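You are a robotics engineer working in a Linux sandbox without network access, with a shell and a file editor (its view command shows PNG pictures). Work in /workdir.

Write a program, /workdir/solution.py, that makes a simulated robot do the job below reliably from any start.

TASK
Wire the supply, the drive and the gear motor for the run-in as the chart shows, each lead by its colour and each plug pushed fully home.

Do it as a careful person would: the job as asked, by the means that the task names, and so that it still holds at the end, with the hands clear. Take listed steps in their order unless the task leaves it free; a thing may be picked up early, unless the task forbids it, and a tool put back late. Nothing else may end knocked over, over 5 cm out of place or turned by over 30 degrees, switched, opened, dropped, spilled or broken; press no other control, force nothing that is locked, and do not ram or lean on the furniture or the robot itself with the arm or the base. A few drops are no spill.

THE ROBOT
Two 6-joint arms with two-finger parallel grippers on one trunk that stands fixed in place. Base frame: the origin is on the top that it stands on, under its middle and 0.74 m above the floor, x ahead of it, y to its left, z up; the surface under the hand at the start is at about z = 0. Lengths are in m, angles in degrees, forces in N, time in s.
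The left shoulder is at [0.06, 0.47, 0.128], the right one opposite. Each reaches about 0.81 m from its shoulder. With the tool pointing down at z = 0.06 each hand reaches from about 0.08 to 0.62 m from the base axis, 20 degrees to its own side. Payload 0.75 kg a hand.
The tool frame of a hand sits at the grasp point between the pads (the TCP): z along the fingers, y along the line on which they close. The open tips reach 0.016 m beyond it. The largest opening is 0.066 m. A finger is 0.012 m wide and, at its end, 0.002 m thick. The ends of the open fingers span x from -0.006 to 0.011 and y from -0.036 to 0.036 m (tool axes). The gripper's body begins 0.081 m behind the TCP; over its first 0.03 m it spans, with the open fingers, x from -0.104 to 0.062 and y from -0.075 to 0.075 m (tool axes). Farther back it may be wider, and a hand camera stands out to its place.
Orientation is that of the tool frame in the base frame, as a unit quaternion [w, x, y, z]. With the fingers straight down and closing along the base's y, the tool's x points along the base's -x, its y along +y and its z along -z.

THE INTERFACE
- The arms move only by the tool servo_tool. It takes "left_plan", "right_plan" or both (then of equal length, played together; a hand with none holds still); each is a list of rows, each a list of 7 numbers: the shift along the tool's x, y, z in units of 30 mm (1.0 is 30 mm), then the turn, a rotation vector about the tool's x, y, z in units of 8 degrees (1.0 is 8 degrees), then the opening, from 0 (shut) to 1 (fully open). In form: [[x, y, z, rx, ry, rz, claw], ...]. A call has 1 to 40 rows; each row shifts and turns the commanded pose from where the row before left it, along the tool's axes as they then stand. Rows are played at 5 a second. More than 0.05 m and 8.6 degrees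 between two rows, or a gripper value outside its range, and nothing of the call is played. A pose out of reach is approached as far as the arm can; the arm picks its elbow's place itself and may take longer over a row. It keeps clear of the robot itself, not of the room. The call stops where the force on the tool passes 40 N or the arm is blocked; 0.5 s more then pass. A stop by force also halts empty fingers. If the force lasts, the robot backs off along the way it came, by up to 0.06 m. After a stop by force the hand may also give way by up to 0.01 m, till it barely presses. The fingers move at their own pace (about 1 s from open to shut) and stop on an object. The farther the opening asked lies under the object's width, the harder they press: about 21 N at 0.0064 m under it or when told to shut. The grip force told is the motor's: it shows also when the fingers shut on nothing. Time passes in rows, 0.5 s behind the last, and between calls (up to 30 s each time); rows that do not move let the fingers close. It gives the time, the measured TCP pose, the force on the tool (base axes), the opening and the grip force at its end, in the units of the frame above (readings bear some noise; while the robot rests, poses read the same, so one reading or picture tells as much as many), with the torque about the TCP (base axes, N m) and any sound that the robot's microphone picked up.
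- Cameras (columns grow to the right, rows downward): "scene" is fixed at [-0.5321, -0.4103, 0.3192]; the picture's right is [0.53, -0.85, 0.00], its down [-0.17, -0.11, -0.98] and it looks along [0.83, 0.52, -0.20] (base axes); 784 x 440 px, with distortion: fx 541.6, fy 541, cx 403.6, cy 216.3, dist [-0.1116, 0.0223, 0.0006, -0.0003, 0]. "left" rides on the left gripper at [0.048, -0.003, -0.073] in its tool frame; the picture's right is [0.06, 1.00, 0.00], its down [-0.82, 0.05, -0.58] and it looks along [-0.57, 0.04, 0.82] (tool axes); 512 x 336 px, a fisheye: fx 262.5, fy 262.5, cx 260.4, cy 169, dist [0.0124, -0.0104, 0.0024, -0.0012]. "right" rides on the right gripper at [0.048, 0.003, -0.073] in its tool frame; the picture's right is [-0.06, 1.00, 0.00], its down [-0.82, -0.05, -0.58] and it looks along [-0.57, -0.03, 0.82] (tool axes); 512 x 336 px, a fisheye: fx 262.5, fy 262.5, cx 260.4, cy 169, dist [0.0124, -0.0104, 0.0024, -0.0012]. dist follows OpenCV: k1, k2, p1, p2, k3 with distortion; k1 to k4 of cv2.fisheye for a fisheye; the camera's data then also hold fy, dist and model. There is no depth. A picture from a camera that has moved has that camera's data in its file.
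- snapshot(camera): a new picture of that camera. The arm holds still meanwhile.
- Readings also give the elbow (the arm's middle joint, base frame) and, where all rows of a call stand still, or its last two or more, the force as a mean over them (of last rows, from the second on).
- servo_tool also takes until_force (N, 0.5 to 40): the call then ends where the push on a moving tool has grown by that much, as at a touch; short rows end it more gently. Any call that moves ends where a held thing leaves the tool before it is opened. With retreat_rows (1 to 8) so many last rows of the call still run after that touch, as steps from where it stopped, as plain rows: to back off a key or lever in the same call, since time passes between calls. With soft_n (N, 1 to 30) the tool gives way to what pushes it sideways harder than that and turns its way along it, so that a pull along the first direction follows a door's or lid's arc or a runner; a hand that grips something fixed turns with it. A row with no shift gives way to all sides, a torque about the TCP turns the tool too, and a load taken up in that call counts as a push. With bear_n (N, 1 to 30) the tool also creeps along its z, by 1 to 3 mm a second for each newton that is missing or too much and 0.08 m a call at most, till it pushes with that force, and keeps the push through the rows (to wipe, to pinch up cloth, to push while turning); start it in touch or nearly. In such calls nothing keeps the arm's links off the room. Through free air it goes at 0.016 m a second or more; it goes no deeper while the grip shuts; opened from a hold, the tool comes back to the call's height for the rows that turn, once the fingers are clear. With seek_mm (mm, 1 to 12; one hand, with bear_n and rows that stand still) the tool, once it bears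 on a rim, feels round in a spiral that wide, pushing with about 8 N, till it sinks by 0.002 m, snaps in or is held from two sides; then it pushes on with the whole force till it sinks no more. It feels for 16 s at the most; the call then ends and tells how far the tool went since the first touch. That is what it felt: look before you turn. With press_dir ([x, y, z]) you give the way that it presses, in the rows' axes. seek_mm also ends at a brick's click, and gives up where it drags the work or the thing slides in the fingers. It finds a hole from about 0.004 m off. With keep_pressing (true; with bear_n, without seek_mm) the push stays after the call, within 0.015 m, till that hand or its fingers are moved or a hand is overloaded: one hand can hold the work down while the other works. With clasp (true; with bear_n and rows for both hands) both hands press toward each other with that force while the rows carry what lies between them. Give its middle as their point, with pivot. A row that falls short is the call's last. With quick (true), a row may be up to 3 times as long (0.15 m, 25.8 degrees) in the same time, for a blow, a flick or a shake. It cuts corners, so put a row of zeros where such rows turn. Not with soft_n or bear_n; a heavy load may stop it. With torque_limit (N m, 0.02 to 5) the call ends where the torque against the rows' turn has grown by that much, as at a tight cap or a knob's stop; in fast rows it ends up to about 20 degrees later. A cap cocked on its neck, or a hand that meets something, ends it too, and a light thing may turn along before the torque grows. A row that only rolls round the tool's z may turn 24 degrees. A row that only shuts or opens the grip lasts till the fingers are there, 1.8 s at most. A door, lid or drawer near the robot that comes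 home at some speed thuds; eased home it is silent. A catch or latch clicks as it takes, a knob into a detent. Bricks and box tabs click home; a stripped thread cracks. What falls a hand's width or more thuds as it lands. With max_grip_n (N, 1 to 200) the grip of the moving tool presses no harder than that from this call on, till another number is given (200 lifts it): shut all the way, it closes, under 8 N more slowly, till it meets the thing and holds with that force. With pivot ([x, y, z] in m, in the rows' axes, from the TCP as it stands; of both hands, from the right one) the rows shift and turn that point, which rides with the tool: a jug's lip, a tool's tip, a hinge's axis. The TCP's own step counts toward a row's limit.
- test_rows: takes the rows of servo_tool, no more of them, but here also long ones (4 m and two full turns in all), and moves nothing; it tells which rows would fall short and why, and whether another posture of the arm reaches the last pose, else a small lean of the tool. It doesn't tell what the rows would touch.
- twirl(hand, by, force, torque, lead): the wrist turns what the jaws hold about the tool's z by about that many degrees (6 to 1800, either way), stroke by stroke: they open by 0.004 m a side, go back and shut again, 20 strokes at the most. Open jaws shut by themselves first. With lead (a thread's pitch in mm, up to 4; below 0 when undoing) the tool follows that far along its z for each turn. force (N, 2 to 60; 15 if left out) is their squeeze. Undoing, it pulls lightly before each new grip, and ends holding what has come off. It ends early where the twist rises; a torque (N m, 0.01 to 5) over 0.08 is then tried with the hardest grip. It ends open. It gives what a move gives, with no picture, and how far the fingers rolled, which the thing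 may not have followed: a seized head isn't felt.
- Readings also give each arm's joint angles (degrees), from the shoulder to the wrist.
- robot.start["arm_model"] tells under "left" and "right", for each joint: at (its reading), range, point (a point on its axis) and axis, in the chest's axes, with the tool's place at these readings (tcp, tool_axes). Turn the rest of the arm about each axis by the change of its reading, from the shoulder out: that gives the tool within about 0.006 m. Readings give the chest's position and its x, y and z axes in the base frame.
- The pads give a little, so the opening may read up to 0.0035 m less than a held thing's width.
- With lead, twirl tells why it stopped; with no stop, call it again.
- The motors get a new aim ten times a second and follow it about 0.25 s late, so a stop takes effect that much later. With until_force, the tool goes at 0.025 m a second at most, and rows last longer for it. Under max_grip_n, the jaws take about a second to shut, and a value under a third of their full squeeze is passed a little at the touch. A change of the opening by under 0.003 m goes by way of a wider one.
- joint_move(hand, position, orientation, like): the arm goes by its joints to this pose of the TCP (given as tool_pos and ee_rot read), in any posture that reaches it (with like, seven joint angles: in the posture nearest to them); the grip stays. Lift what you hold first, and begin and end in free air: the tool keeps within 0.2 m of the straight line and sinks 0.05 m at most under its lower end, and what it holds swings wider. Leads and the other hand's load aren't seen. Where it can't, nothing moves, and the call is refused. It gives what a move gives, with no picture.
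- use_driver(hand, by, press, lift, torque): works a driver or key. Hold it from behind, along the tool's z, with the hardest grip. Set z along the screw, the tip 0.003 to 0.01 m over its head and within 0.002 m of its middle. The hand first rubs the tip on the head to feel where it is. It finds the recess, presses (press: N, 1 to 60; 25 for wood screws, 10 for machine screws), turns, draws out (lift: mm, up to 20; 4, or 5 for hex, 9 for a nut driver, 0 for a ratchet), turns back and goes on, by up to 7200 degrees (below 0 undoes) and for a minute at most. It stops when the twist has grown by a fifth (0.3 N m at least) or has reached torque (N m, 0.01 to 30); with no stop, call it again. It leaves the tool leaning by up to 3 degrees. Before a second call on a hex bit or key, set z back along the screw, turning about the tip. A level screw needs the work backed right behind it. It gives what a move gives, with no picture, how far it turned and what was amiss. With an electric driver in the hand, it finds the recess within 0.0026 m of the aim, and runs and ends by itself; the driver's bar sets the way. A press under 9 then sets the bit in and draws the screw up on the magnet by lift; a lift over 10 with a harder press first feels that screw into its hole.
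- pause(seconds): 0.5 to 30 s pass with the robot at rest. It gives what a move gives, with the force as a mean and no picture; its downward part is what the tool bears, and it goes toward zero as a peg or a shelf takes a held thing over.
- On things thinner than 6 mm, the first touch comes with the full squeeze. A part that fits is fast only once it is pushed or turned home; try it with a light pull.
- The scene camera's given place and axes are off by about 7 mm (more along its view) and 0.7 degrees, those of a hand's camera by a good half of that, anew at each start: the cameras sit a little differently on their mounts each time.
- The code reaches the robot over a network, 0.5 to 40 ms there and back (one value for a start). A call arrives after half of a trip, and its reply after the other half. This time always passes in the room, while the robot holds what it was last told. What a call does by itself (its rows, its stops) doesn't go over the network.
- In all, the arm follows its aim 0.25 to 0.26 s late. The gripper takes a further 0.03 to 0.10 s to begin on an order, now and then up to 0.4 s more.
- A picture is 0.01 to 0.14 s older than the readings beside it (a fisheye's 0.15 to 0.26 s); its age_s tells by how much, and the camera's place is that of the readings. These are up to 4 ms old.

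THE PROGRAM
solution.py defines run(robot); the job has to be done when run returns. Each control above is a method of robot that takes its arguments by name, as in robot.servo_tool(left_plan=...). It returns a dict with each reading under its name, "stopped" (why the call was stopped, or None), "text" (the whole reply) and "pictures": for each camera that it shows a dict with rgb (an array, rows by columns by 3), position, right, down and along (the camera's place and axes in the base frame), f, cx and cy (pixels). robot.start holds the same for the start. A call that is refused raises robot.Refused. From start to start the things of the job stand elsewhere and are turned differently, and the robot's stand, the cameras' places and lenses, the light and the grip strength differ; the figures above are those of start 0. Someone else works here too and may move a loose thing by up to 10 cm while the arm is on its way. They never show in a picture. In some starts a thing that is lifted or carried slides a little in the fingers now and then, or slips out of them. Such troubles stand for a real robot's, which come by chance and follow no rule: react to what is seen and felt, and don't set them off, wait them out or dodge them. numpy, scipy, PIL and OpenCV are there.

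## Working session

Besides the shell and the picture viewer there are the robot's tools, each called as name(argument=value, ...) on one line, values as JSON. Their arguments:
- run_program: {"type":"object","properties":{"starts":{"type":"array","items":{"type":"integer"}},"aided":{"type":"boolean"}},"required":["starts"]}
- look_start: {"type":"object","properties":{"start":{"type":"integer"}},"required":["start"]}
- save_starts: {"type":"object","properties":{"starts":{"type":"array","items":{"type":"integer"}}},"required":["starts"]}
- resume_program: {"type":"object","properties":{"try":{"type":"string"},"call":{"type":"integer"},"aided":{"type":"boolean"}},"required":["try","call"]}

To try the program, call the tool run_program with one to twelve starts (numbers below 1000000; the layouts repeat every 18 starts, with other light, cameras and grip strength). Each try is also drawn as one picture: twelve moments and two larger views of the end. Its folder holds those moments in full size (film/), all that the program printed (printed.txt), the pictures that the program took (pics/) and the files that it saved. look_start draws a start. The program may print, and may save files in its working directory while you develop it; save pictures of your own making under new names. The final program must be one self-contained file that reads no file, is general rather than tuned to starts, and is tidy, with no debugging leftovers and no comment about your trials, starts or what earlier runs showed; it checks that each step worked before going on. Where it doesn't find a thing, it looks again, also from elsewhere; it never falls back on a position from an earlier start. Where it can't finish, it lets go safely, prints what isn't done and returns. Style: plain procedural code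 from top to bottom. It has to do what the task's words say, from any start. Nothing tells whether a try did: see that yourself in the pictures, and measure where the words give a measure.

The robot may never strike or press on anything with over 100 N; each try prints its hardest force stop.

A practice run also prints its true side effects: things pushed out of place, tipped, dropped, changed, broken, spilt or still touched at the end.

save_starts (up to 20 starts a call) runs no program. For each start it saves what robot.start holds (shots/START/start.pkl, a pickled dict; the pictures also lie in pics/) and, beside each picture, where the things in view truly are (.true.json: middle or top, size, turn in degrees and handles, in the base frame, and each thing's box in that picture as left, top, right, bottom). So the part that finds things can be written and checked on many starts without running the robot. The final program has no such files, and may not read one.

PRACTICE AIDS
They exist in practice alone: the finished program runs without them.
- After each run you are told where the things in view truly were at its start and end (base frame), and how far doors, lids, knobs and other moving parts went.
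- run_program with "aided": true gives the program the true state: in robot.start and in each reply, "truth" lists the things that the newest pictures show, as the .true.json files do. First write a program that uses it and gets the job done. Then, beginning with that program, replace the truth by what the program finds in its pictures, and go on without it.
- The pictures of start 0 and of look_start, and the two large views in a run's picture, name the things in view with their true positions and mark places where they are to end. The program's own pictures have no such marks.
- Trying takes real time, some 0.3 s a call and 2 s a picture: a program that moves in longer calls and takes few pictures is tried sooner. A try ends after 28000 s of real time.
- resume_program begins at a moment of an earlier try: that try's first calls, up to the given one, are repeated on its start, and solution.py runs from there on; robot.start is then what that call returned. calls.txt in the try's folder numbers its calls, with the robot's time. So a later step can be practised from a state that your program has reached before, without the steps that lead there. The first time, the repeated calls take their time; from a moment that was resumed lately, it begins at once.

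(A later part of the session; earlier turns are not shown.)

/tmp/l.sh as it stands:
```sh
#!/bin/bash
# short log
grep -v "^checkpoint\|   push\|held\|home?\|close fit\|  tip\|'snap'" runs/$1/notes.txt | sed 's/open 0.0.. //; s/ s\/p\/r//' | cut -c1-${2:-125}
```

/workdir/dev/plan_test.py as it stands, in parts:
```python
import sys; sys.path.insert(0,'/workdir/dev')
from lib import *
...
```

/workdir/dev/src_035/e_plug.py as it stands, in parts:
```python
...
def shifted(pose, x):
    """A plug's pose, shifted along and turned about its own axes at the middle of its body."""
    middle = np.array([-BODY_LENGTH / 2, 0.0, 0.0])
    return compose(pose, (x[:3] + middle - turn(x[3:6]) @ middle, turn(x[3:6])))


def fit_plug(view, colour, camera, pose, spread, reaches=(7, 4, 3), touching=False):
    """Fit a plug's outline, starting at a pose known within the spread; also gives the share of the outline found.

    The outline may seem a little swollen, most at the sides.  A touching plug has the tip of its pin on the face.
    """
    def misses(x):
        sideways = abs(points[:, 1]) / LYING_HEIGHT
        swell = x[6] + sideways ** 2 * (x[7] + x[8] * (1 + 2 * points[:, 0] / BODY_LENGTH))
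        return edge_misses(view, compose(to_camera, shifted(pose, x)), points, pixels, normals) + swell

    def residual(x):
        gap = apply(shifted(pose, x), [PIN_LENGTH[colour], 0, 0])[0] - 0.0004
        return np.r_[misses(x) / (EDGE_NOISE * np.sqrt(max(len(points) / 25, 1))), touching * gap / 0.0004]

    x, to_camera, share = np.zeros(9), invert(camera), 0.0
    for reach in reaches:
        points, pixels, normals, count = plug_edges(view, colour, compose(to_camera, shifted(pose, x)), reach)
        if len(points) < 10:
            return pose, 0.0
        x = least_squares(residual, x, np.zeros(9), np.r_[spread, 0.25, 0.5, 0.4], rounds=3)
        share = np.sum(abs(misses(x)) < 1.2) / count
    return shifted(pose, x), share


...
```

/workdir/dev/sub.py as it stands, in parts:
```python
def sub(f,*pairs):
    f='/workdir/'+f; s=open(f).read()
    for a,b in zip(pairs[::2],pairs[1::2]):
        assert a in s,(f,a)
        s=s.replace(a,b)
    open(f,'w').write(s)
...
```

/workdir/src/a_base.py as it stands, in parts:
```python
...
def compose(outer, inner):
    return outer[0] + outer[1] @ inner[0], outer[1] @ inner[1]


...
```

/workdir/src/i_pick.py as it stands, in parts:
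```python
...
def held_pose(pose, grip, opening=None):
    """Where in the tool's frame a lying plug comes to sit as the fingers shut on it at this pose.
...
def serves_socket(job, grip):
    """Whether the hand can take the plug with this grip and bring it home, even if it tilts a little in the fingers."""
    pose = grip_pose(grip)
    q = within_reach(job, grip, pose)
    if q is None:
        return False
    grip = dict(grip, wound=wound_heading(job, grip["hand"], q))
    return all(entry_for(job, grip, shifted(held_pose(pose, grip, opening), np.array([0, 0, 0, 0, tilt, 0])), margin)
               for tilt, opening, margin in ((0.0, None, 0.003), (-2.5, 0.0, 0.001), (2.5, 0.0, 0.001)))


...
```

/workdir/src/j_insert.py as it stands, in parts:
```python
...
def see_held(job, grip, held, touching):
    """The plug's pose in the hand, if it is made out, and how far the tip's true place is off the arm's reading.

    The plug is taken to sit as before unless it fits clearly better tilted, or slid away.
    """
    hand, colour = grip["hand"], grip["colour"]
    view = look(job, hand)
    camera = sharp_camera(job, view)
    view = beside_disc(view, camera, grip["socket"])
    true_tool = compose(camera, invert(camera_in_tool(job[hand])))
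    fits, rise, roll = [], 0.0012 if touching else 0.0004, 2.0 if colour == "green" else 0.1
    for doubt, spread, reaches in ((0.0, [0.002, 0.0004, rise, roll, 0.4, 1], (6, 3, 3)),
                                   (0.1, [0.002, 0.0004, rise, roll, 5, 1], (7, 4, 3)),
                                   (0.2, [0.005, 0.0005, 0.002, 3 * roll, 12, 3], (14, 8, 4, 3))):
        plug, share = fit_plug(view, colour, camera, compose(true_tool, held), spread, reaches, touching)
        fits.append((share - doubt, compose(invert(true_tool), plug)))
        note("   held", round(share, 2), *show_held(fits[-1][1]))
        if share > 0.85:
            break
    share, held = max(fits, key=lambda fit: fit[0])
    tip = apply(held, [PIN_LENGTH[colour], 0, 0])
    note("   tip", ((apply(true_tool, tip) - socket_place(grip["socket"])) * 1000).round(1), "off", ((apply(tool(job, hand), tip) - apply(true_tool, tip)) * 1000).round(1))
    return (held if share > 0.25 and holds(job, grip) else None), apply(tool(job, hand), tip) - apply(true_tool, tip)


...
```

```bash
cd /workdir; export OMP_NUM_THREADS=1; cat > /tmp/e8.py <<'E'
import sys; sys.path.insert(0,'/workdir/dev')
from sub import *
sub('src/j_insert.py','''    for doubt, spread, reaches in ((0.0, [0.002, 0.0004, rise, roll, 0.4, 1], (6, 3, 3)),
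                                   (0.1, [0.002, 0.0004, rise, roll, 5, 1], (7, 4, 3)),
                                   (0.2, [0.005, 0.0005, 0.002, 3 * roll, 12, 3], (14, 8, 4, 3))):
        plug, share = fit_plug(view, colour, camera, compose(true_tool, held), spread, reaches, touching)
''','''    loose = [0.005, 0.0005, 0.002, 3 * roll, 12, 3], (14, 8, 4, 3, 3)
    for doubt, tilt, spread, reaches in ((0.0, 0, [0.002, 0.0004, rise, roll, 0.4, 1], (6, 3, 3)),
                                         (0.1, 0, [0.002, 0.0004, rise, roll, 5, 1], (7, 4, 3)),
                                         (0.2, 0, *loose), (0.25, 22, *loose), (0.25, -22, *loose)):
        plug, share = fit_plug(view, colour, camera, compose(true_tool, tilted(held, tilt)), spread, reaches, touching)
''')
sub('src/e_plug.py','def fit_plug(','''def tilted(pose, angle):
    return shifted(pose, np.array([0, 0, 0, 0, angle, 0]))


def fit_plug(''')
sub('src/i_pick.py','shifted(held_pose(pose, grip, opening), np.array([0, 0, 0, 0, tilt, 0]))','tilted(held_pose(pose, grip, opening), tilt)')
E
python3 /tmp/e8.py; dev/build.sh
```

```text
2072 solution.py
```

run_program(starts=[11], aided=true)

```text
start 11: the program ran to its end; ended at 2459 s after 1162 calls; force stops 0; side effects: none; picture: runs/036_start11/film.png
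truly, at the start (base frame, m): red lead middle [0.579, -0.059, 0.003]; red plug middle [0.546, -0.236, 0.008], turned 169.0 degrees; red plug middle [0.615, 0.117, 0.008], turned -11.0 degrees; black lead middle [0.456, 0.03, 0.003]; black plug middle [0.467, -0.149, 0.008], turned -177.0 degrees; black plug middle [0.446, 0.21, 0.008], turned 3.0 degrees; orange lead middle [0.526, 0.01, 0.003]; orange plug middle [0.506, -0.166, 0.008], turned 172.0 degrees; orange plug middle [0.551, 0.186, 0.008], turned -9.0 degrees; green lead middle [0.534, 0.117, 0.005]; green plug middle [0.593, -0.05, 0.008], turned -164.0 degrees; green plug middle [0.482, 0.286, 0.008], turned 15.0 degrees; wiring chart middle [0.165, -0.08, 0.142], turned 87.0 degrees
truly, at the end (base frame, m): red lead middle [0.508, -0.182, 0.033]; red plug middle [0.428, -0.29, 0.048], turned 90.0 degrees; red plug middle [0.428, -0.072, 0.048], turned 89.0 degrees; black lead middle [0.505, -0.106, 0.032]; black plug middle [0.429, -0.19, 0.048], turned 90.0 degrees; black plug middle [0.428, -0.02, 0.048], turned -89.0 degrees; orange lead middle [0.562, 0.245, 0.012]; orange plug middle [0.532, 0.362, 0.008], turned -46.0 degrees; orange plug middle [0.549, 0.18, 0.012], turned 64.0 degrees; green lead middle [0.489, -0.143, 0.003]; green plug middle [0.478, -0.322, 0.008], turned 178.0 degrees; green plug middle [0.495, 0.037, 0.008], turned 1.0 degrees
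Not done: the orange lead is not plugged into MOTOR.
Not done: the orange lead is not plugged into motor POWER.
Not done: the green lead is not plugged into ENCODER.
Not done: the green lead is not plugged into motor ENCODER.
cpu 396 s, robot time 2459.5, calls 1162
```

```bash
cd /workdir; sh /tmp/l.sh 036_start11 175 | sed 's/{.*}//' | head -150
```

```text
[42] == LEAD black 0 [0, 0, 0, 0] 
[42] GRIP right black None body [-0.052  0.156] 93 0 10 -10 cost 1.2
[51] shut 0.0 0.0139 [ 0.3  0.5 -1.6]
[52] lay down at [-0.0622  0.4511  0.0197] [ 91.7538   9.8466 -10.1511] towing
[58] == LEAD orange 0 [0, 1, 0, 0] 
[58] GRIP left orange None body [-0.136 -0.179] -99 0 10 -20 cost 3.6
[66] shut 0.0 0.015 [-0.5  0.4  0.4]
[67] lay down at [-0.0253 -0.5111  0.0205] [-86.5488   9.3913 -20.2836] towing
[73] == LEAD orange 0 [0, 1, 1, 0] 
[76] survey left -0.11 0.21 0 [([-0.073, -0.217], 130, 0, 1.0)]
[78] survey left -0.11 0.06 0 [([-0.073, -0.217], 130, 0, 1.0)]
[78] GRIP left orange MOTOR body [-0.073 -0.217] 130 0 5 0 cost 3.7
[85] shut 0.0 0.0139 [-0.2  0.8  4.3]
[150] lay down at [-0.1    -0.3069  0.0179] [90.  5.  0.] 
[155] == LEAD black 0 [0, 1, 2, 0] 
[158] survey right -0.11 0.21 0 [([-0.061, 0.155], -105, 0, 1.0), ([-0.063, 0.456], 66, 0, 1.0)]
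[158] GRIP right black - body [-0.061  0.155] -105 0 9 11 cost 4.0
[165] shut 0.0 0.0142 [-0.2 -0.3  1.7]
[248] lay down at [-0.0839  0.212   0.0197] [-61.731    8.8333  11.1337] 
[253] == LEAD orange 0 [0, 2, 2, 0] 
[256] survey left -0.11 0.21 0 [([-0.077, -0.315], -57, 0, 0.93)]
[258] survey left -0.14 0.25 -20 [([-0.077, -0.315], -57, 0, 0.92)]
[260] survey left -0.08 0.33 0 [([-0.077, -0.314], -56, 0, 0.96)]
[262] survey left -0.05 0.2 -20 [([-0.077, -0.315], -58, 0, 1.0)]
[264] survey left -0.11 0.06 0 [([-0.077, -0.315], -58, 0, 1.0)]
[266] survey left -0.13 0.1 -20 [([-0.077, -0.315], -58, 0, 1.0)]
[270] survey right -0.11 0.06 0 [([-0.077, -0.315], -58, 0, 0.96)]
[274] survey left -0.05 0.06 -20 [([-0.078, -0.316], -59, 0, 0.97)]
[278] survey left -0.12 0.2 0 [([-0.077, -0.315], -57, 0, 0.9)]
[281] survey right -0.05 0.06 -20 [([-0.077, -0.315], -57, 0, 0.9)]
[283] survey right -0.13 0.1 -20 [([-0.076, -0.322], -59, 0, 1.0)]
[283] GRIP left orange None cable [-0.164 -0.366] 0 180 0 0 cost 2.5
[290] shut 0.0 0.0021 [ 0.3 -1.3 -0.5]
[291] lay down at [-0.1205 -0.313   0.0157] [87.6141  0.      0.    ] 
[296] == LEAD black 0 [0, 2, 3, 0] 
[296] GRIP right black - body [-0.064  0.205] -48 0 19 0 cost 1.8
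[304] shut 0.0 0.0141 [ 0.1  0.2 -0.6]
[305] pull [-0.0622  0.2037] to [-0.07   0.029  0.09 ] -78 end [-0.1156  0.316 ] -> [-0.1156  0.316 ] 97
[397] == LEAD black 1 [0, 0, 3, 0] 
[399] survey right -0.11 0.21 0 [([-0.079, 0.308], 77, 0, 1.0)]
[399] GRIP right black 0 V body [-0.079  0.308] 77 0 14 0 cost 0.5
[407] shut 0.0 0.0137 [ 0.2  0.3 -0.7]
[431] == LEAD orange 2 [0, 0, 3, 0] 
[435] survey left -0.11 0.21 0 [([-0.068, -0.31], -16, 0, 0.88), ([-0.108, -0.326], 57, 0, 0.81)]
[435] GRIP left orange MOTOR body [-0.068 -0.31 ] -16 8 5 0 cost 3.3
[442] shut 0.0 0.0139 [-0.4  0.4  0.5]
[501] lay down at [-0.1067 -0.2967  0.0179] [0. 5. 0.] 
[506] == LEAD orange 2 [0, 0, 4, 0] 
[508] survey left -0.11 0.21 0 [([-0.139, -0.267], 137, 0, 1.0), ([-0.103, -0.3], -8, 0, 0.96)]
[508] GRIP left orange MOTOR body [-0.139 -0.267] 137 0 5 0 cost 3.6
[515] shut 0.0 0.0138 [ 0.8 -0.5 -1. ]
[545]    lost, or no room to push
[547] lay down at [-0.12   -0.3069  0.0179] [90.  5.  0.] 
[552] == LEAD orange 2 [0, 0, 5, 0] 
[554] survey left -0.11 0.21 0 [([-0.108, -0.232], -13, 0, 1.0), ([-0.108, -0.307], 44, 0, 0.95)]
[554] GRIP left orange motor POWER body [-0.108 -0.307] 44 0 19 0 cost 0.6
[561] shut 0.0 0.0138 [-0.4  0.4  1.8]
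[562] pull [-0.1053 -0.3006] to [-0.1   -0.311  0.09 ] 0 end [-0.108  -0.2323] -> [-0.108  -0.2323] 41
[566]    lost, or no room to push
[568] lay down at [-0.0803 -0.2105  0.0191] [60. 19.  0.] 
[573] == LEAD orange 2 [0, 0, 6, 0] 
[575] survey left -0.11 0.21 0 [([-0.108, -0.217], -16, 0, 1.0)]
[577] survey left -0.14 0.25 -20 [([-0.108, -0.217], 163, 0, 0.8)]
[577] GRIP left orange MOTOR body [-0.108 -0.217] 163 0 5 11 cost 3.9
[584] shut 0.0 0.014 [-0.1  0.7  0.4]
[609]    lost, or no room to push
[611] lay down at [-0.1177 -0.3069  0.0193] [89.0436  4.9079 11.041 ] 
[616] == LEAD red 2 [0, 0, 7, 0] 
[616] GRIP right red None body [-0.133  0.243] 78 0 10 0 cost 0.9
[624] shut 0.0 0.0137 [-0.6  0.8 -1.8]
[625] lay down at [-0.06    0.5411  0.0184] [90. 10.  0.] towing
[631] == LEAD orange 2 [1, 0, 7, 0] 
[634] survey left -0.11 0.21 0 [([-0.11, -0.189], -99, 0, 1.0), ([-0.109, -0.29], -124, 0, 0.89)]
[634] GRIP left orange motor POWER body [-0.109 -0.29 ] -124 -16 25 0 cost 2.4
[641] shut 0.0 0.0141 [-0.8 -0.2  1.4]
[642] pull [-0.1087 -0.2882] to [-0.1   -0.331  0.09 ] -78 end [-0.11   -0.1892] -> [-0.11   -0.1892] 76
[708] lay down at [-0.0759 -0.3011  0.0193] [90. 25.  0.] 
[715] == LEAD orange 2 [1, 0, 8, 0] 
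[717] survey left -0.11 0.21 0 [([-0.088, -0.321], -155, 0, 1.0), ([-0.138, -0.324], -134, 0, 0.91)]
[717] GRIP left orange motor POWER body [-0.138 -0.324] -134 0 25 -5 cost 1.5
[724] shut 0.0 0.0137 [-1.2  0.2  0.6]
[725] pull [-0.137  -0.3236] to [-0.07  -0.251  0.09 ] -78 end [-0.0877 -0.3211] -> [-0.0877 -0.3211] -89
[794] lay down at [-0.1211 -0.3017  0.02  ] [92.3273 24.8984 -5.5139] 
[801] == LEAD orange 2 [1, 0, 9, 0] 
[803] survey left -0.14 0.25 -20 [([-0.126, -0.302], 85, 0, 1.0), ([-0.079, -0.312], 16, 0, 0.89)]
[803] GRIP left orange motor POWER body [-0.079 -0.312] 16 0 19 0 cost 1.3
[810] shut 0.0 0.0138 [-0.1  3.2  1.6]
[811] pull [-0.0787 -0.3106] to [-0.07  -0.251  0.09 ] 0 end [-0.1256 -0.3025] -> [-0.1256 -0.3025] -49
[890] lay down at [-0.1205 -0.3003  0.0191] [30. 19.  0.] 
[895] == LEAD orange 2 [1, 0, 10, 0] 
[897] survey left -0.14 0.25 -20 [([-0.125, -0.301], 76, 0, 0.57)]
[899] survey left -0.11 0.21 0 [([-0.116, -0.296], 152, 0, 0.51)]
[899] GRIP left orange MOTOR body [-0.116 -0.296] 152 0 5 0 cost 3.2
[901] not there [([-0.114, -0.295], -36, 0, 0.77)]
[901] == LEAD orange 2 [1, 0, 11, 0] 
[903] survey left -0.11 0.21 0 [([-0.114, -0.295], -36, 0, 0.54)]
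[905] survey left -0.14 0.25 -20 [([-0.114, -0.295], -36, 0, 0.38)]
[905] GRIP left orange motor POWER body [-0.114 -0.295] -36 27 5 0 cost 6.1
[912] shut 0.0 0.0138 [ 1.2 -0.  -0.6]
[913] pull [-0.1139 -0.2953] to [-0.07  -0.371  0.265] 0 end [-0.401  -0.0866] -> [-0.2331 -0.2804] 125
[971] lay down at [-0.0843 -0.2892  0.0179] [-0.  5.  0.] 
[976] == LEAD red 2 [1, 0, 12, 0] 
[979] survey right -0.11 0.21 0 [([-0.108, 0.252], -124, 0, 0.98)]
[981] survey right -0.14 0.25 -20 [([-0.107, 0.252], -124, 0, 1.0)]
[981] GRIP right red + body [-0.107  0.252] -124 0 19 0 cost 1.5
[988] shut 0.0 0.0138 [-1.6 -0.3 -0. ]
[989] pull [-0.1058  0.2531] to [-0.1    0.061  0.09 ] -78 end [0.0936 0.5452] -> [-0.0071  0.3724] 62
[1024] == LEAD red 3 [0, 0, 12, 0] 
[1026] survey right -0.08 0.33 0 [([-0.087, 0.359], 80, 0, 0.98)]
[1026] GRIP right red 24 V body [-0.087  0.359] 80 0 19 0 cost 0.1
[1034] shut 0.0 0.0138 [ 0.   0.9 -0.7]
[1059] == LEAD green 4 [0, 0, 12, 0] 
[1059] GRIP left green None body [-0.081 -0.053] -89 -142 10 0 cost 4.2
[1062] not there [([-0.062, 0.33], 88, 0, 0.98)]
[1062] == LEAD green 4 [0, 0, 12, 1] 
[1065] survey left -0.11 0.06 0 [([-0.081, -0.026], -89, 0, 0.92), ([-0.062, 0.33], 88, 0, 0.68)]
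[1065] GRIP left green None body [-0.081 -0.026] -89 -160 10 0 cost 3.2
   !! call 1069 stopped in row 6 (left hand): the arm was blocked (forearm on something outside); the commanded pose is now the measured one []
[1069] == LEAD green 4 [0, 0, 12, 2] 
[1069] GRIP left green None body [-0.082 -0.024] -94 -142 10 0 cost 5.1
   !! call 1072 stopped in row 10 (left hand): the arm was blocked (upper arm on something outside); the commanded pose is now the measured one []
[1072] == LEAD green 4 [0, 0, 12, 3] 
[1072] GRIP left green None body [-0.08  -0.026] -90 -38 -5 -10 cost 7.6
[1074] not there [([-0.082, -0.027], -91, 69, 0.89), ([-0.062, 0.33], 88, 0, 0.68)]
[1074] == LEAD green 4 [0, 0, 12, 4] 
[1074] GRIP left green None body [-0.082 -0.027] -91 142 25 0 cost 7.2
[1077] not there [([-0.08, -0.024], -88, 53, 0.76), ([-0.062, 0.33], 88, 0, 0.68)]
[1077] == LEAD green 4 [0, 0, 12, 5] 
[1077] no grip for green
[1077] == LEAD orange 4 [0, 0, 12, 6] 
[1079] survey left -0.11 0.21 0 [([-0.075, -0.29], 174, 0, 0.95)]
[1081] survey left -0.14 0.25 -20 [([-0.015, -0.344], -120, 0, 0.97), ([-0.074, -0.29], 175, 0, 0.95)]
[1081] GRIP left orange MOTOR body [-0.074 -0.29 ] 175 -16 5 -11 cost 4.3
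[1088] shut 0.0 0.0137 [0.1 1.1 1. ]
[1092]    lost, or no room to push
[1094] lay down at [-0.0957 -0.306   0.0193] [ 90.9564   4.9079 -11.041 ] 
[1099] == LEAD green 4 [0, 0, 13, 6] 
[1101] survey left -0.11 0.06 0 [([-0.081, -0.025], -90, 0, 0.89)]
[1105] survey right -0.11 0.06 0 [([-0.08, -0.026], -88, 0, 0.97)]
[1105] no grip for green
[1105] == LEAD orange 4 [0, 0, 13, 7] 
[1105] GRIP left orange None body [-0.015 -0.344] -120 180 10 -10 cost 0.4
[1108] not there [([-0.133, -0.177], -164, 0, 0.83), ([-0.118, -0.353], -133, 0, 0.7)]
[1108] == LEAD green 4 [0, 0, 14, 7] 
[1110] survey left -0.11 0.06 0 [([-0.081, -0.026], -90, 0, 0.92), ([-0.063, 0.314], 86, 0, 0.77)]
[1110] GRIP left green None body [-0.081 -0.026] -90 -160 10 0 cost 8.0
   !! call 1112 stopped in row 8 (left hand): the arm was blocked (forearm on something outside); the commanded pose is now the measured one []
   !! call 1113 stopped in row 5 (left hand): the arm was blocked (forearm on something outside); the commanded pose is now the measured one []
[1113] no way to the grip
[1113] == LEAD green 4 [0, 0, 14, 8] 
```

```bash
cd /workdir; ls dev src runs | head -120; wc -l src/*.py; cat src/a_base.py src/b_bench.py
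```

```text
dev:
an6.py
an7.py
ba0.py
ba1.pkl
ba1.py
ba2.py
ba3.py
base.py
build.sh
cal_0.pkl
cal_009_start0.pkl
cal_009_start3.pkl
cal_009_start5.pkl
cal_1.pkl
cal_2.pkl
cam.py
discs0.py
e1.py
e2.py
e3.py
e4.py
e5.py
e6.py
edge.py
fake.py
hook.py
job5_0.pkl
job5_1.pkl
job5_2.pkl
joint.py
joint2.py
kin.py
layouts.pkl
layouts.py
leash.py
lib.py
lin.pkl
mont.py
plan_test.py
recal_all.py
selfcol.py
src_021
src_022
src_024
src_025
src_029
src_031
src_035
steps.py
sub.py
t_bench.py
t_cal.py
t_plug.py
t_shape.py
t_shape2.py
t_z.py
wire.py
x1.py
x2.py
x3.py
x4.py
x5.py
x6.py
x7.py
x8.py
xlib.py

runs:
002_start11
003_start0
004_start0
005_start0
005_start1
005_start2
006_start0
007_start0
008_start0
008_start3
009_start0
009_start3
009_start5
010_start0
011_start0
012_start0
013_start0
014_start0
015_start0
016_start0
017_start0
018_start0
019_start0
020_start0
021_start0
021_start1
021_start3
021_start5
022_start1
022_start15
022_start2
022_start4
023_start0
024_start6
024_start7
024_start8
024_start9
025_start10
025_start12
025_start13
025_start14
025_start16
025_start17
026_start12
027_start12
028_start12
029_start10
029_start12
029_start13
029_start14
029_start17
   219 src/a_base.py
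    59 src/b_bench.py
   122 src/c_move.py
   175 src/d_calib.py
   102 src/e_plug.py
   181 src/f_route.py
    69 src/g_start.py
   293 src/h_find.py
   436 src/i_pick.py
   221 src/j_insert.py
   124 src/k_run.py
  2001 total
"""Wire the supply, the drive and the gear motor with the four coloured leads.

Lengths are in metres and angles in degrees.  The bench frame has its origin on the bench under the middle of the
drive's face, x into the faces, y to the left along them and z up.  A pose is a pair (position, rotation matrix).
"""
import functools
import itertools

import cv2
import numpy as np
from scipy import ndimage
from scipy.spatial.transform import Rotation

HANDS = ("left", "right")
SIDE = {"left": 1.0, "right": -1.0}
COLOURS = ("red", "black", "orange", "green")

# The three faces stand in one plane; each socket is a coloured disc at this place along it.
SOCKETS = {
    "24 V": ("red", 0.299), "12 V": ("red", 0.249), "0 V": ("black", 0.199),
    "+": ("red", 0.081), "-": ("black", 0.029), "MOTOR": ("orange", -0.027), "ENCODER": ("green", -0.083),
    "motor POWER": ("orange", -0.211), "motor ENCODER": ("green", -0.269),
}
SOCKET_HEIGHT = 0.048
DISC_RADIUS = 0.0135

# The arm: shoulder, elbow offset, link lengths and joint ranges.
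SHOULDER = np.array([0.06, 0.47, 0.1283])
ELBOW = np.array([0.05956, 0.0, 0.3])
FOREARM = 0.3
HAND_LENGTH = 0.2
JOINT_LOW = np.array([-172.0, -100.0, 20.0, -120.0, 12.0, -172.5])
JOINT_HIGH = np.array([172.0, 67.0, 174.0, 120.0, 122.0, 172.5])
FULL_OPENING = 0.066
TIP_REACH = 0.016


# ---------------------------------------------------------------- geometry

def unit(v):
    v = np.asarray(v, float)
    return v / (np.linalg.norm(v, axis=-1, keepdims=True) + 1e-12)


def wrap(angle):
    return (angle + 180.0) % 360.0 - 180.0


def ramp(value, zero, one):
    return np.clip((value - zero) / (one - zero), 0.0, 1.0)


def rot_x(angle):
    c, s = np.cos(np.radians(angle)), np.sin(np.radians(angle))
    return np.array([[1, 0, 0], [0, c, -s], [0, s, c]])


def rot_y(angle):
    c, s = np.cos(np.radians(angle)), np.sin(np.radians(angle))
    return np.array([[c, 0, s], [0, 1, 0], [-s, 0, c]])


def rot_z(angle):
    c, s = np.cos(np.radians(angle)), np.sin(np.radians(angle))
    return np.array([[c, -s, 0], [s, c, 0], [0, 0, 1]])


def turn(vector):
    return cv2.Rodrigues(np.radians(np.asarray(vector, float)))[0]


def turn_of(matrix):
    return Rotation.from_matrix(matrix).as_rotvec(degrees=True)


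def rolled(pose, angle):
    return pose[0], pose[1] @ rot_x(angle)


def compose(outer, inner):
    return outer[0] + outer[1] @ inner[0], outer[1] @ inner[1]


def moved(pose, shift):
    return pose[0] + shift, pose[1]


def invert(pose):
    return -pose[1].T @ pose[0], pose[1].T


def apply(pose, points):
    return np.asarray(points, float) @ pose[1].T + pose[0]


def tool_axes(heading, pitch=0.0, roll=0.0):
    """Fingers down with the camera looking toward the heading; pitch leans the fingertips that way."""
    return rot_z(heading) @ rot_y(-pitch) @ rot_x(roll) @ rot_y(180)


def tool_angles(axes):
    heading, pitch, roll = Rotation.from_matrix(axes @ rot_y(180)).as_euler("ZYX", degrees=True)
    return np.array([heading, -pitch, roll])


def least_squares(residual, start, centre, spread, rounds=4):
    """Robust Gauss-Newton fit of residuals (in standard deviations) with a normal prior on the parameters."""
    x = np.array(start, float)
    for done in range(rounds):
        error = residual(x)
        slope = np.array([(residual(x + step) - error) / 1e-3 for step in np.diag(spread) * 1e-3]).T
        scale = max(2.0, 2.0 * np.median(abs(error))) if len(error) else 1.0
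        weighted = slope / (1.0 + (error / scale) ** 2)[:, None] if done else slope
        x -= spread * np.linalg.solve(weighted.T @ slope + np.eye(len(x)), weighted.T @ error + (x - centre) / spread)
    return x


# ---------------------------------------------------------------- kinematics

def shoulder(hand):
    return SHOULDER * [1, SIDE[hand], 1]


def arm_chain(hand, q):
    """Elbow, wrist and tool pose at these joint angles."""
    upper = rot_z(-SIDE[hand] * q[0]) @ rot_y(q[1])
    fore = upper @ rot_y(q[2] - 90)
    axes = fore @ rot_x(-SIDE[hand] * q[3]) @ rot_y(q[4]) @ rot_x(-SIDE[hand] * q[5]) @ rot_y(90)
    elbow = shoulder(hand) + upper @ ELBOW
    wrist = elbow + FOREARM * fore[:, 0]
    return elbow, wrist, (wrist + HAND_LENGTH * axes[:, 2], axes)


def forward(hand, q):
    return arm_chain(hand, q)[2]


def inverse(hand, pose):
    """Joint angles (elbow up) for a tool pose, or None beyond the arm's length."""
    to_wrist = pose[0] - HAND_LENGTH * pose[1][:, 2] - shoulder(hand)
    out, span, upper = np.hypot(*to_wrist[:2]), np.linalg.norm(to_wrist), np.linalg.norm(ELBOW)
    if not 0.05 < span < upper + FOREARM - 1e-4:
        return None
    swing = np.degrees(np.arctan2(to_wrist[1], to_wrist[0]))
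    rise = np.arctan2(to_wrist[2], out) + np.arccos((upper ** 2 + span ** 2 - FOREARM ** 2) / (2 * upper * span))
    lean = 90 - np.degrees(rise + np.arctan2(ELBOW[0], ELBOW[2]))
    droop = np.degrees(np.arctan2(upper * np.sin(rise) - to_wrist[2], out - upper * np.cos(rise)))
    m = (rot_z(swing) @ rot_y(droop)).T @ pose[1] @ rot_y(-90)
    twist, bend, roll = np.degrees([np.arctan2(m[1, 0], -m[2, 0]), np.arccos(np.clip(m[0, 0], -1, 1)),
                                    np.arctan2(m[0, 1], m[0, 2])])
    return np.array([-SIDE[hand] * swing, lean, droop - lean + 90, -SIDE[hand] * twist, bend, -SIDE[hand] * roll])


def jacobian(hand, q):
    """Shift (m) and turn (degrees) of the tool for a degree of each joint."""
    p, axes = forward(hand, q)
    poses = [forward(hand, q + step) for step in np.eye(6) * 1e-3]
    return np.array([np.r_[a - p, turn_of(b @ axes.T)] for a, b in poses]).T / 1e-3


# ---------------------------------------------------------------- pictures

def given_camera(picture):
    u, _, vt = np.linalg.svd(np.array([picture["right"], picture["down"], picture["along"]]).T)
    return np.array(picture["position"], float), u @ vt


def lens(picture, slope):
    """Distance from the picture's middle, in focal lengths, of a ray this many radians off the axis."""
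    k = picture["dist"]
    if picture["model"] == "fisheye":
        return slope * np.polyval([k[3], k[2], k[1], k[0], 1.0], slope ** 2)
    r = np.tan(np.minimum(slope, 1.0))
    return r * np.polyval([k[4], k[1], k[0], 1.0], r ** 2)


def project(picture, points):
    """Pixels of points given in the camera's frame."""
    across = np.hypot(points[..., 0], points[..., 1]) + 1e-12
    scale = lens(picture, np.arctan2(across, points[..., 2])) / across
    return points[..., :2] * scale[..., None] * [picture["f"], picture["fy"]] + [picture["cx"], picture["cy"]]


def rays(picture, pixels):
    flat = (np.asarray(pixels, float) - [picture["cx"], picture["cy"]]) / [picture["f"], picture["fy"]]
    slopes = np.linspace(0, 1.5 if picture["model"] == "fisheye" else 1.0, 600)
    slope = np.interp(np.linalg.norm(flat, axis=-1), lens(picture, slopes), slopes)[..., None]
    return np.concatenate([unit(flat) * np.sin(slope), np.cos(slope)], axis=-1)


def on_level(picture, camera, pixels, height):
    ray = rays(picture, pixels) @ camera[1].T
    return camera[0] + ray * ((height - camera[0][2]) / np.minimum(ray[..., 2:], -1e-3))


def sample(image, pixels):
    if image.ndim == 3:
        return np.stack([sample(image[..., k], pixels) for k in range(image.shape[2])], axis=-1)
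    return ndimage.map_coordinates(image, [pixels[..., 1], pixels[..., 0]], output=float, order=1, mode="nearest")


def inside(picture, pixels, margin):
    rows, columns = picture["rgb"].shape[:2]
    return np.all((pixels >= margin) & (pixels <= [columns - 1 - margin, rows - 1 - margin]), axis=-1)


def likeness(rgb, colour):
    """How much (0 to 1) each colour value looks like the named colour."""
    r, g, b = np.moveaxis(np.asarray(rgb, np.float32), -1, 0)
    hue = (g - b) / (np.maximum(r - np.minimum(g, b), 0) + 5)
    if colour == "red":
        return ramp((r - np.maximum(g, b)) / (r + 10), 0.2, 0.42) * ramp(hue, 0.24, 0.14)
    if colour == "orange":
        return ramp((r - b) / (r + 10), 0.3, 0.5) * ramp(hue, 0.15, 0.25) * ramp(hue, 0.62, 0.52)
    if colour == "green":
        return ramp((g - r) / (g + 10), 0.22, 0.38) * ramp((g - b) / (g + 10), 0.04, 0.18)
    if colour == "blue":
        return ramp((b - r) / (b + 10), 0.17, 0.3) * ramp((b - g) / (b + 10), 0.0, 0.1)
    return ramp(np.maximum(np.maximum(r, g), b), 70, 40)


# ---------------------------------------------------------------- finding the sockets

def socket_place(name):
    return np.array([0.0, SOCKETS[name][1], SOCKET_HEIGHT])


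def bench_pose(place):
    return np.array([place[0], place[1], 0.0]), rot_z(place[2])


def blobs(picture, colour):
    """Middles of the small compact patches of a colour."""
    mask = ndimage.binary_fill_holes(likeness(picture["rgb"], colour) > 0.4).astype(np.uint8)
    _, _, stats, middles = cv2.connectedComponentsWithStats(mask)
    size, longest = stats[:, cv2.CC_STAT_AREA], stats[:, 2:4].max(axis=1)
    return middles[(size >= 6) & (longest < 60) & (size > 0.15 * longest ** 2)]


def find_bench(picture):
    """Rough (x, y, turn) of the row of sockets from one picture, or None."""
    camera = given_camera(picture)
    names = [name for name in SOCKETS if SOCKETS[name][0] != "black"]
    places = np.array([socket_place(name) for name in names])
    pixels = {colour: blobs(picture, colour) for colour in ("red", "orange", "green")}
    seen = []
    for k, name in enumerate(names):
        for pixel in pixels[SOCKETS[name][0]]:
            spot = on_level(picture, camera, pixel, SOCKET_HEIGHT)
            if np.hypot(*spot[:2]) < 0.9:
                seen.append((k, pixel, spot))
    best = (3.0, None)
    for (i, _, a), (j, _, b) in itertools.combinations(seen, 2):
        apart = places[i, 1] - places[j, 1]
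        if apart < 0.1 or abs(np.linalg.norm(a - b) / apart - 1) > 0.15:
            continue
        along = (a - b) / apart
        expected = project(picture, apply(invert(camera), a + np.outer(places[:, 1] - places[i, 1], along)))
        matches = {}
        for k, pixel, _ in seen:
            miss = np.linalg.norm(pixel - expected[k]) / picture["f"] * np.linalg.norm(a - camera[0])
            if miss < matches.get(k, (0.009,))[0]:
                matches[k] = (miss, pixel)
        score = sum(1 - 0.5 * miss / 0.009 for miss, _ in matches.values())
        place = np.r_[(a - places[i, 1] * along)[:2], np.degrees(np.arctan2(-along[0], along[1]))]
        if score > best[0] and apply(invert(bench_pose(place)), camera[0])[0] < -0.03:
            best = (score, place, matches)
    if best[1] is None:
        return None
    _, place, matches = best

    def residual(x):
        view = camera[0] + x[3:6], turn(x[6:]) @ camera[1]
        expected = project(picture, apply(compose(invert(view), bench_pose(x)), places[list(matches)]))
        return (expected - [pixel for _, pixel in matches.values()]).ravel()

    start = np.r_[place, np.zeros(6)]
    return least_squares(residual, start, start, np.r_[0.1, 0.1, 10, [0.005] * 3, [0.7] * 3])[:3]
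```

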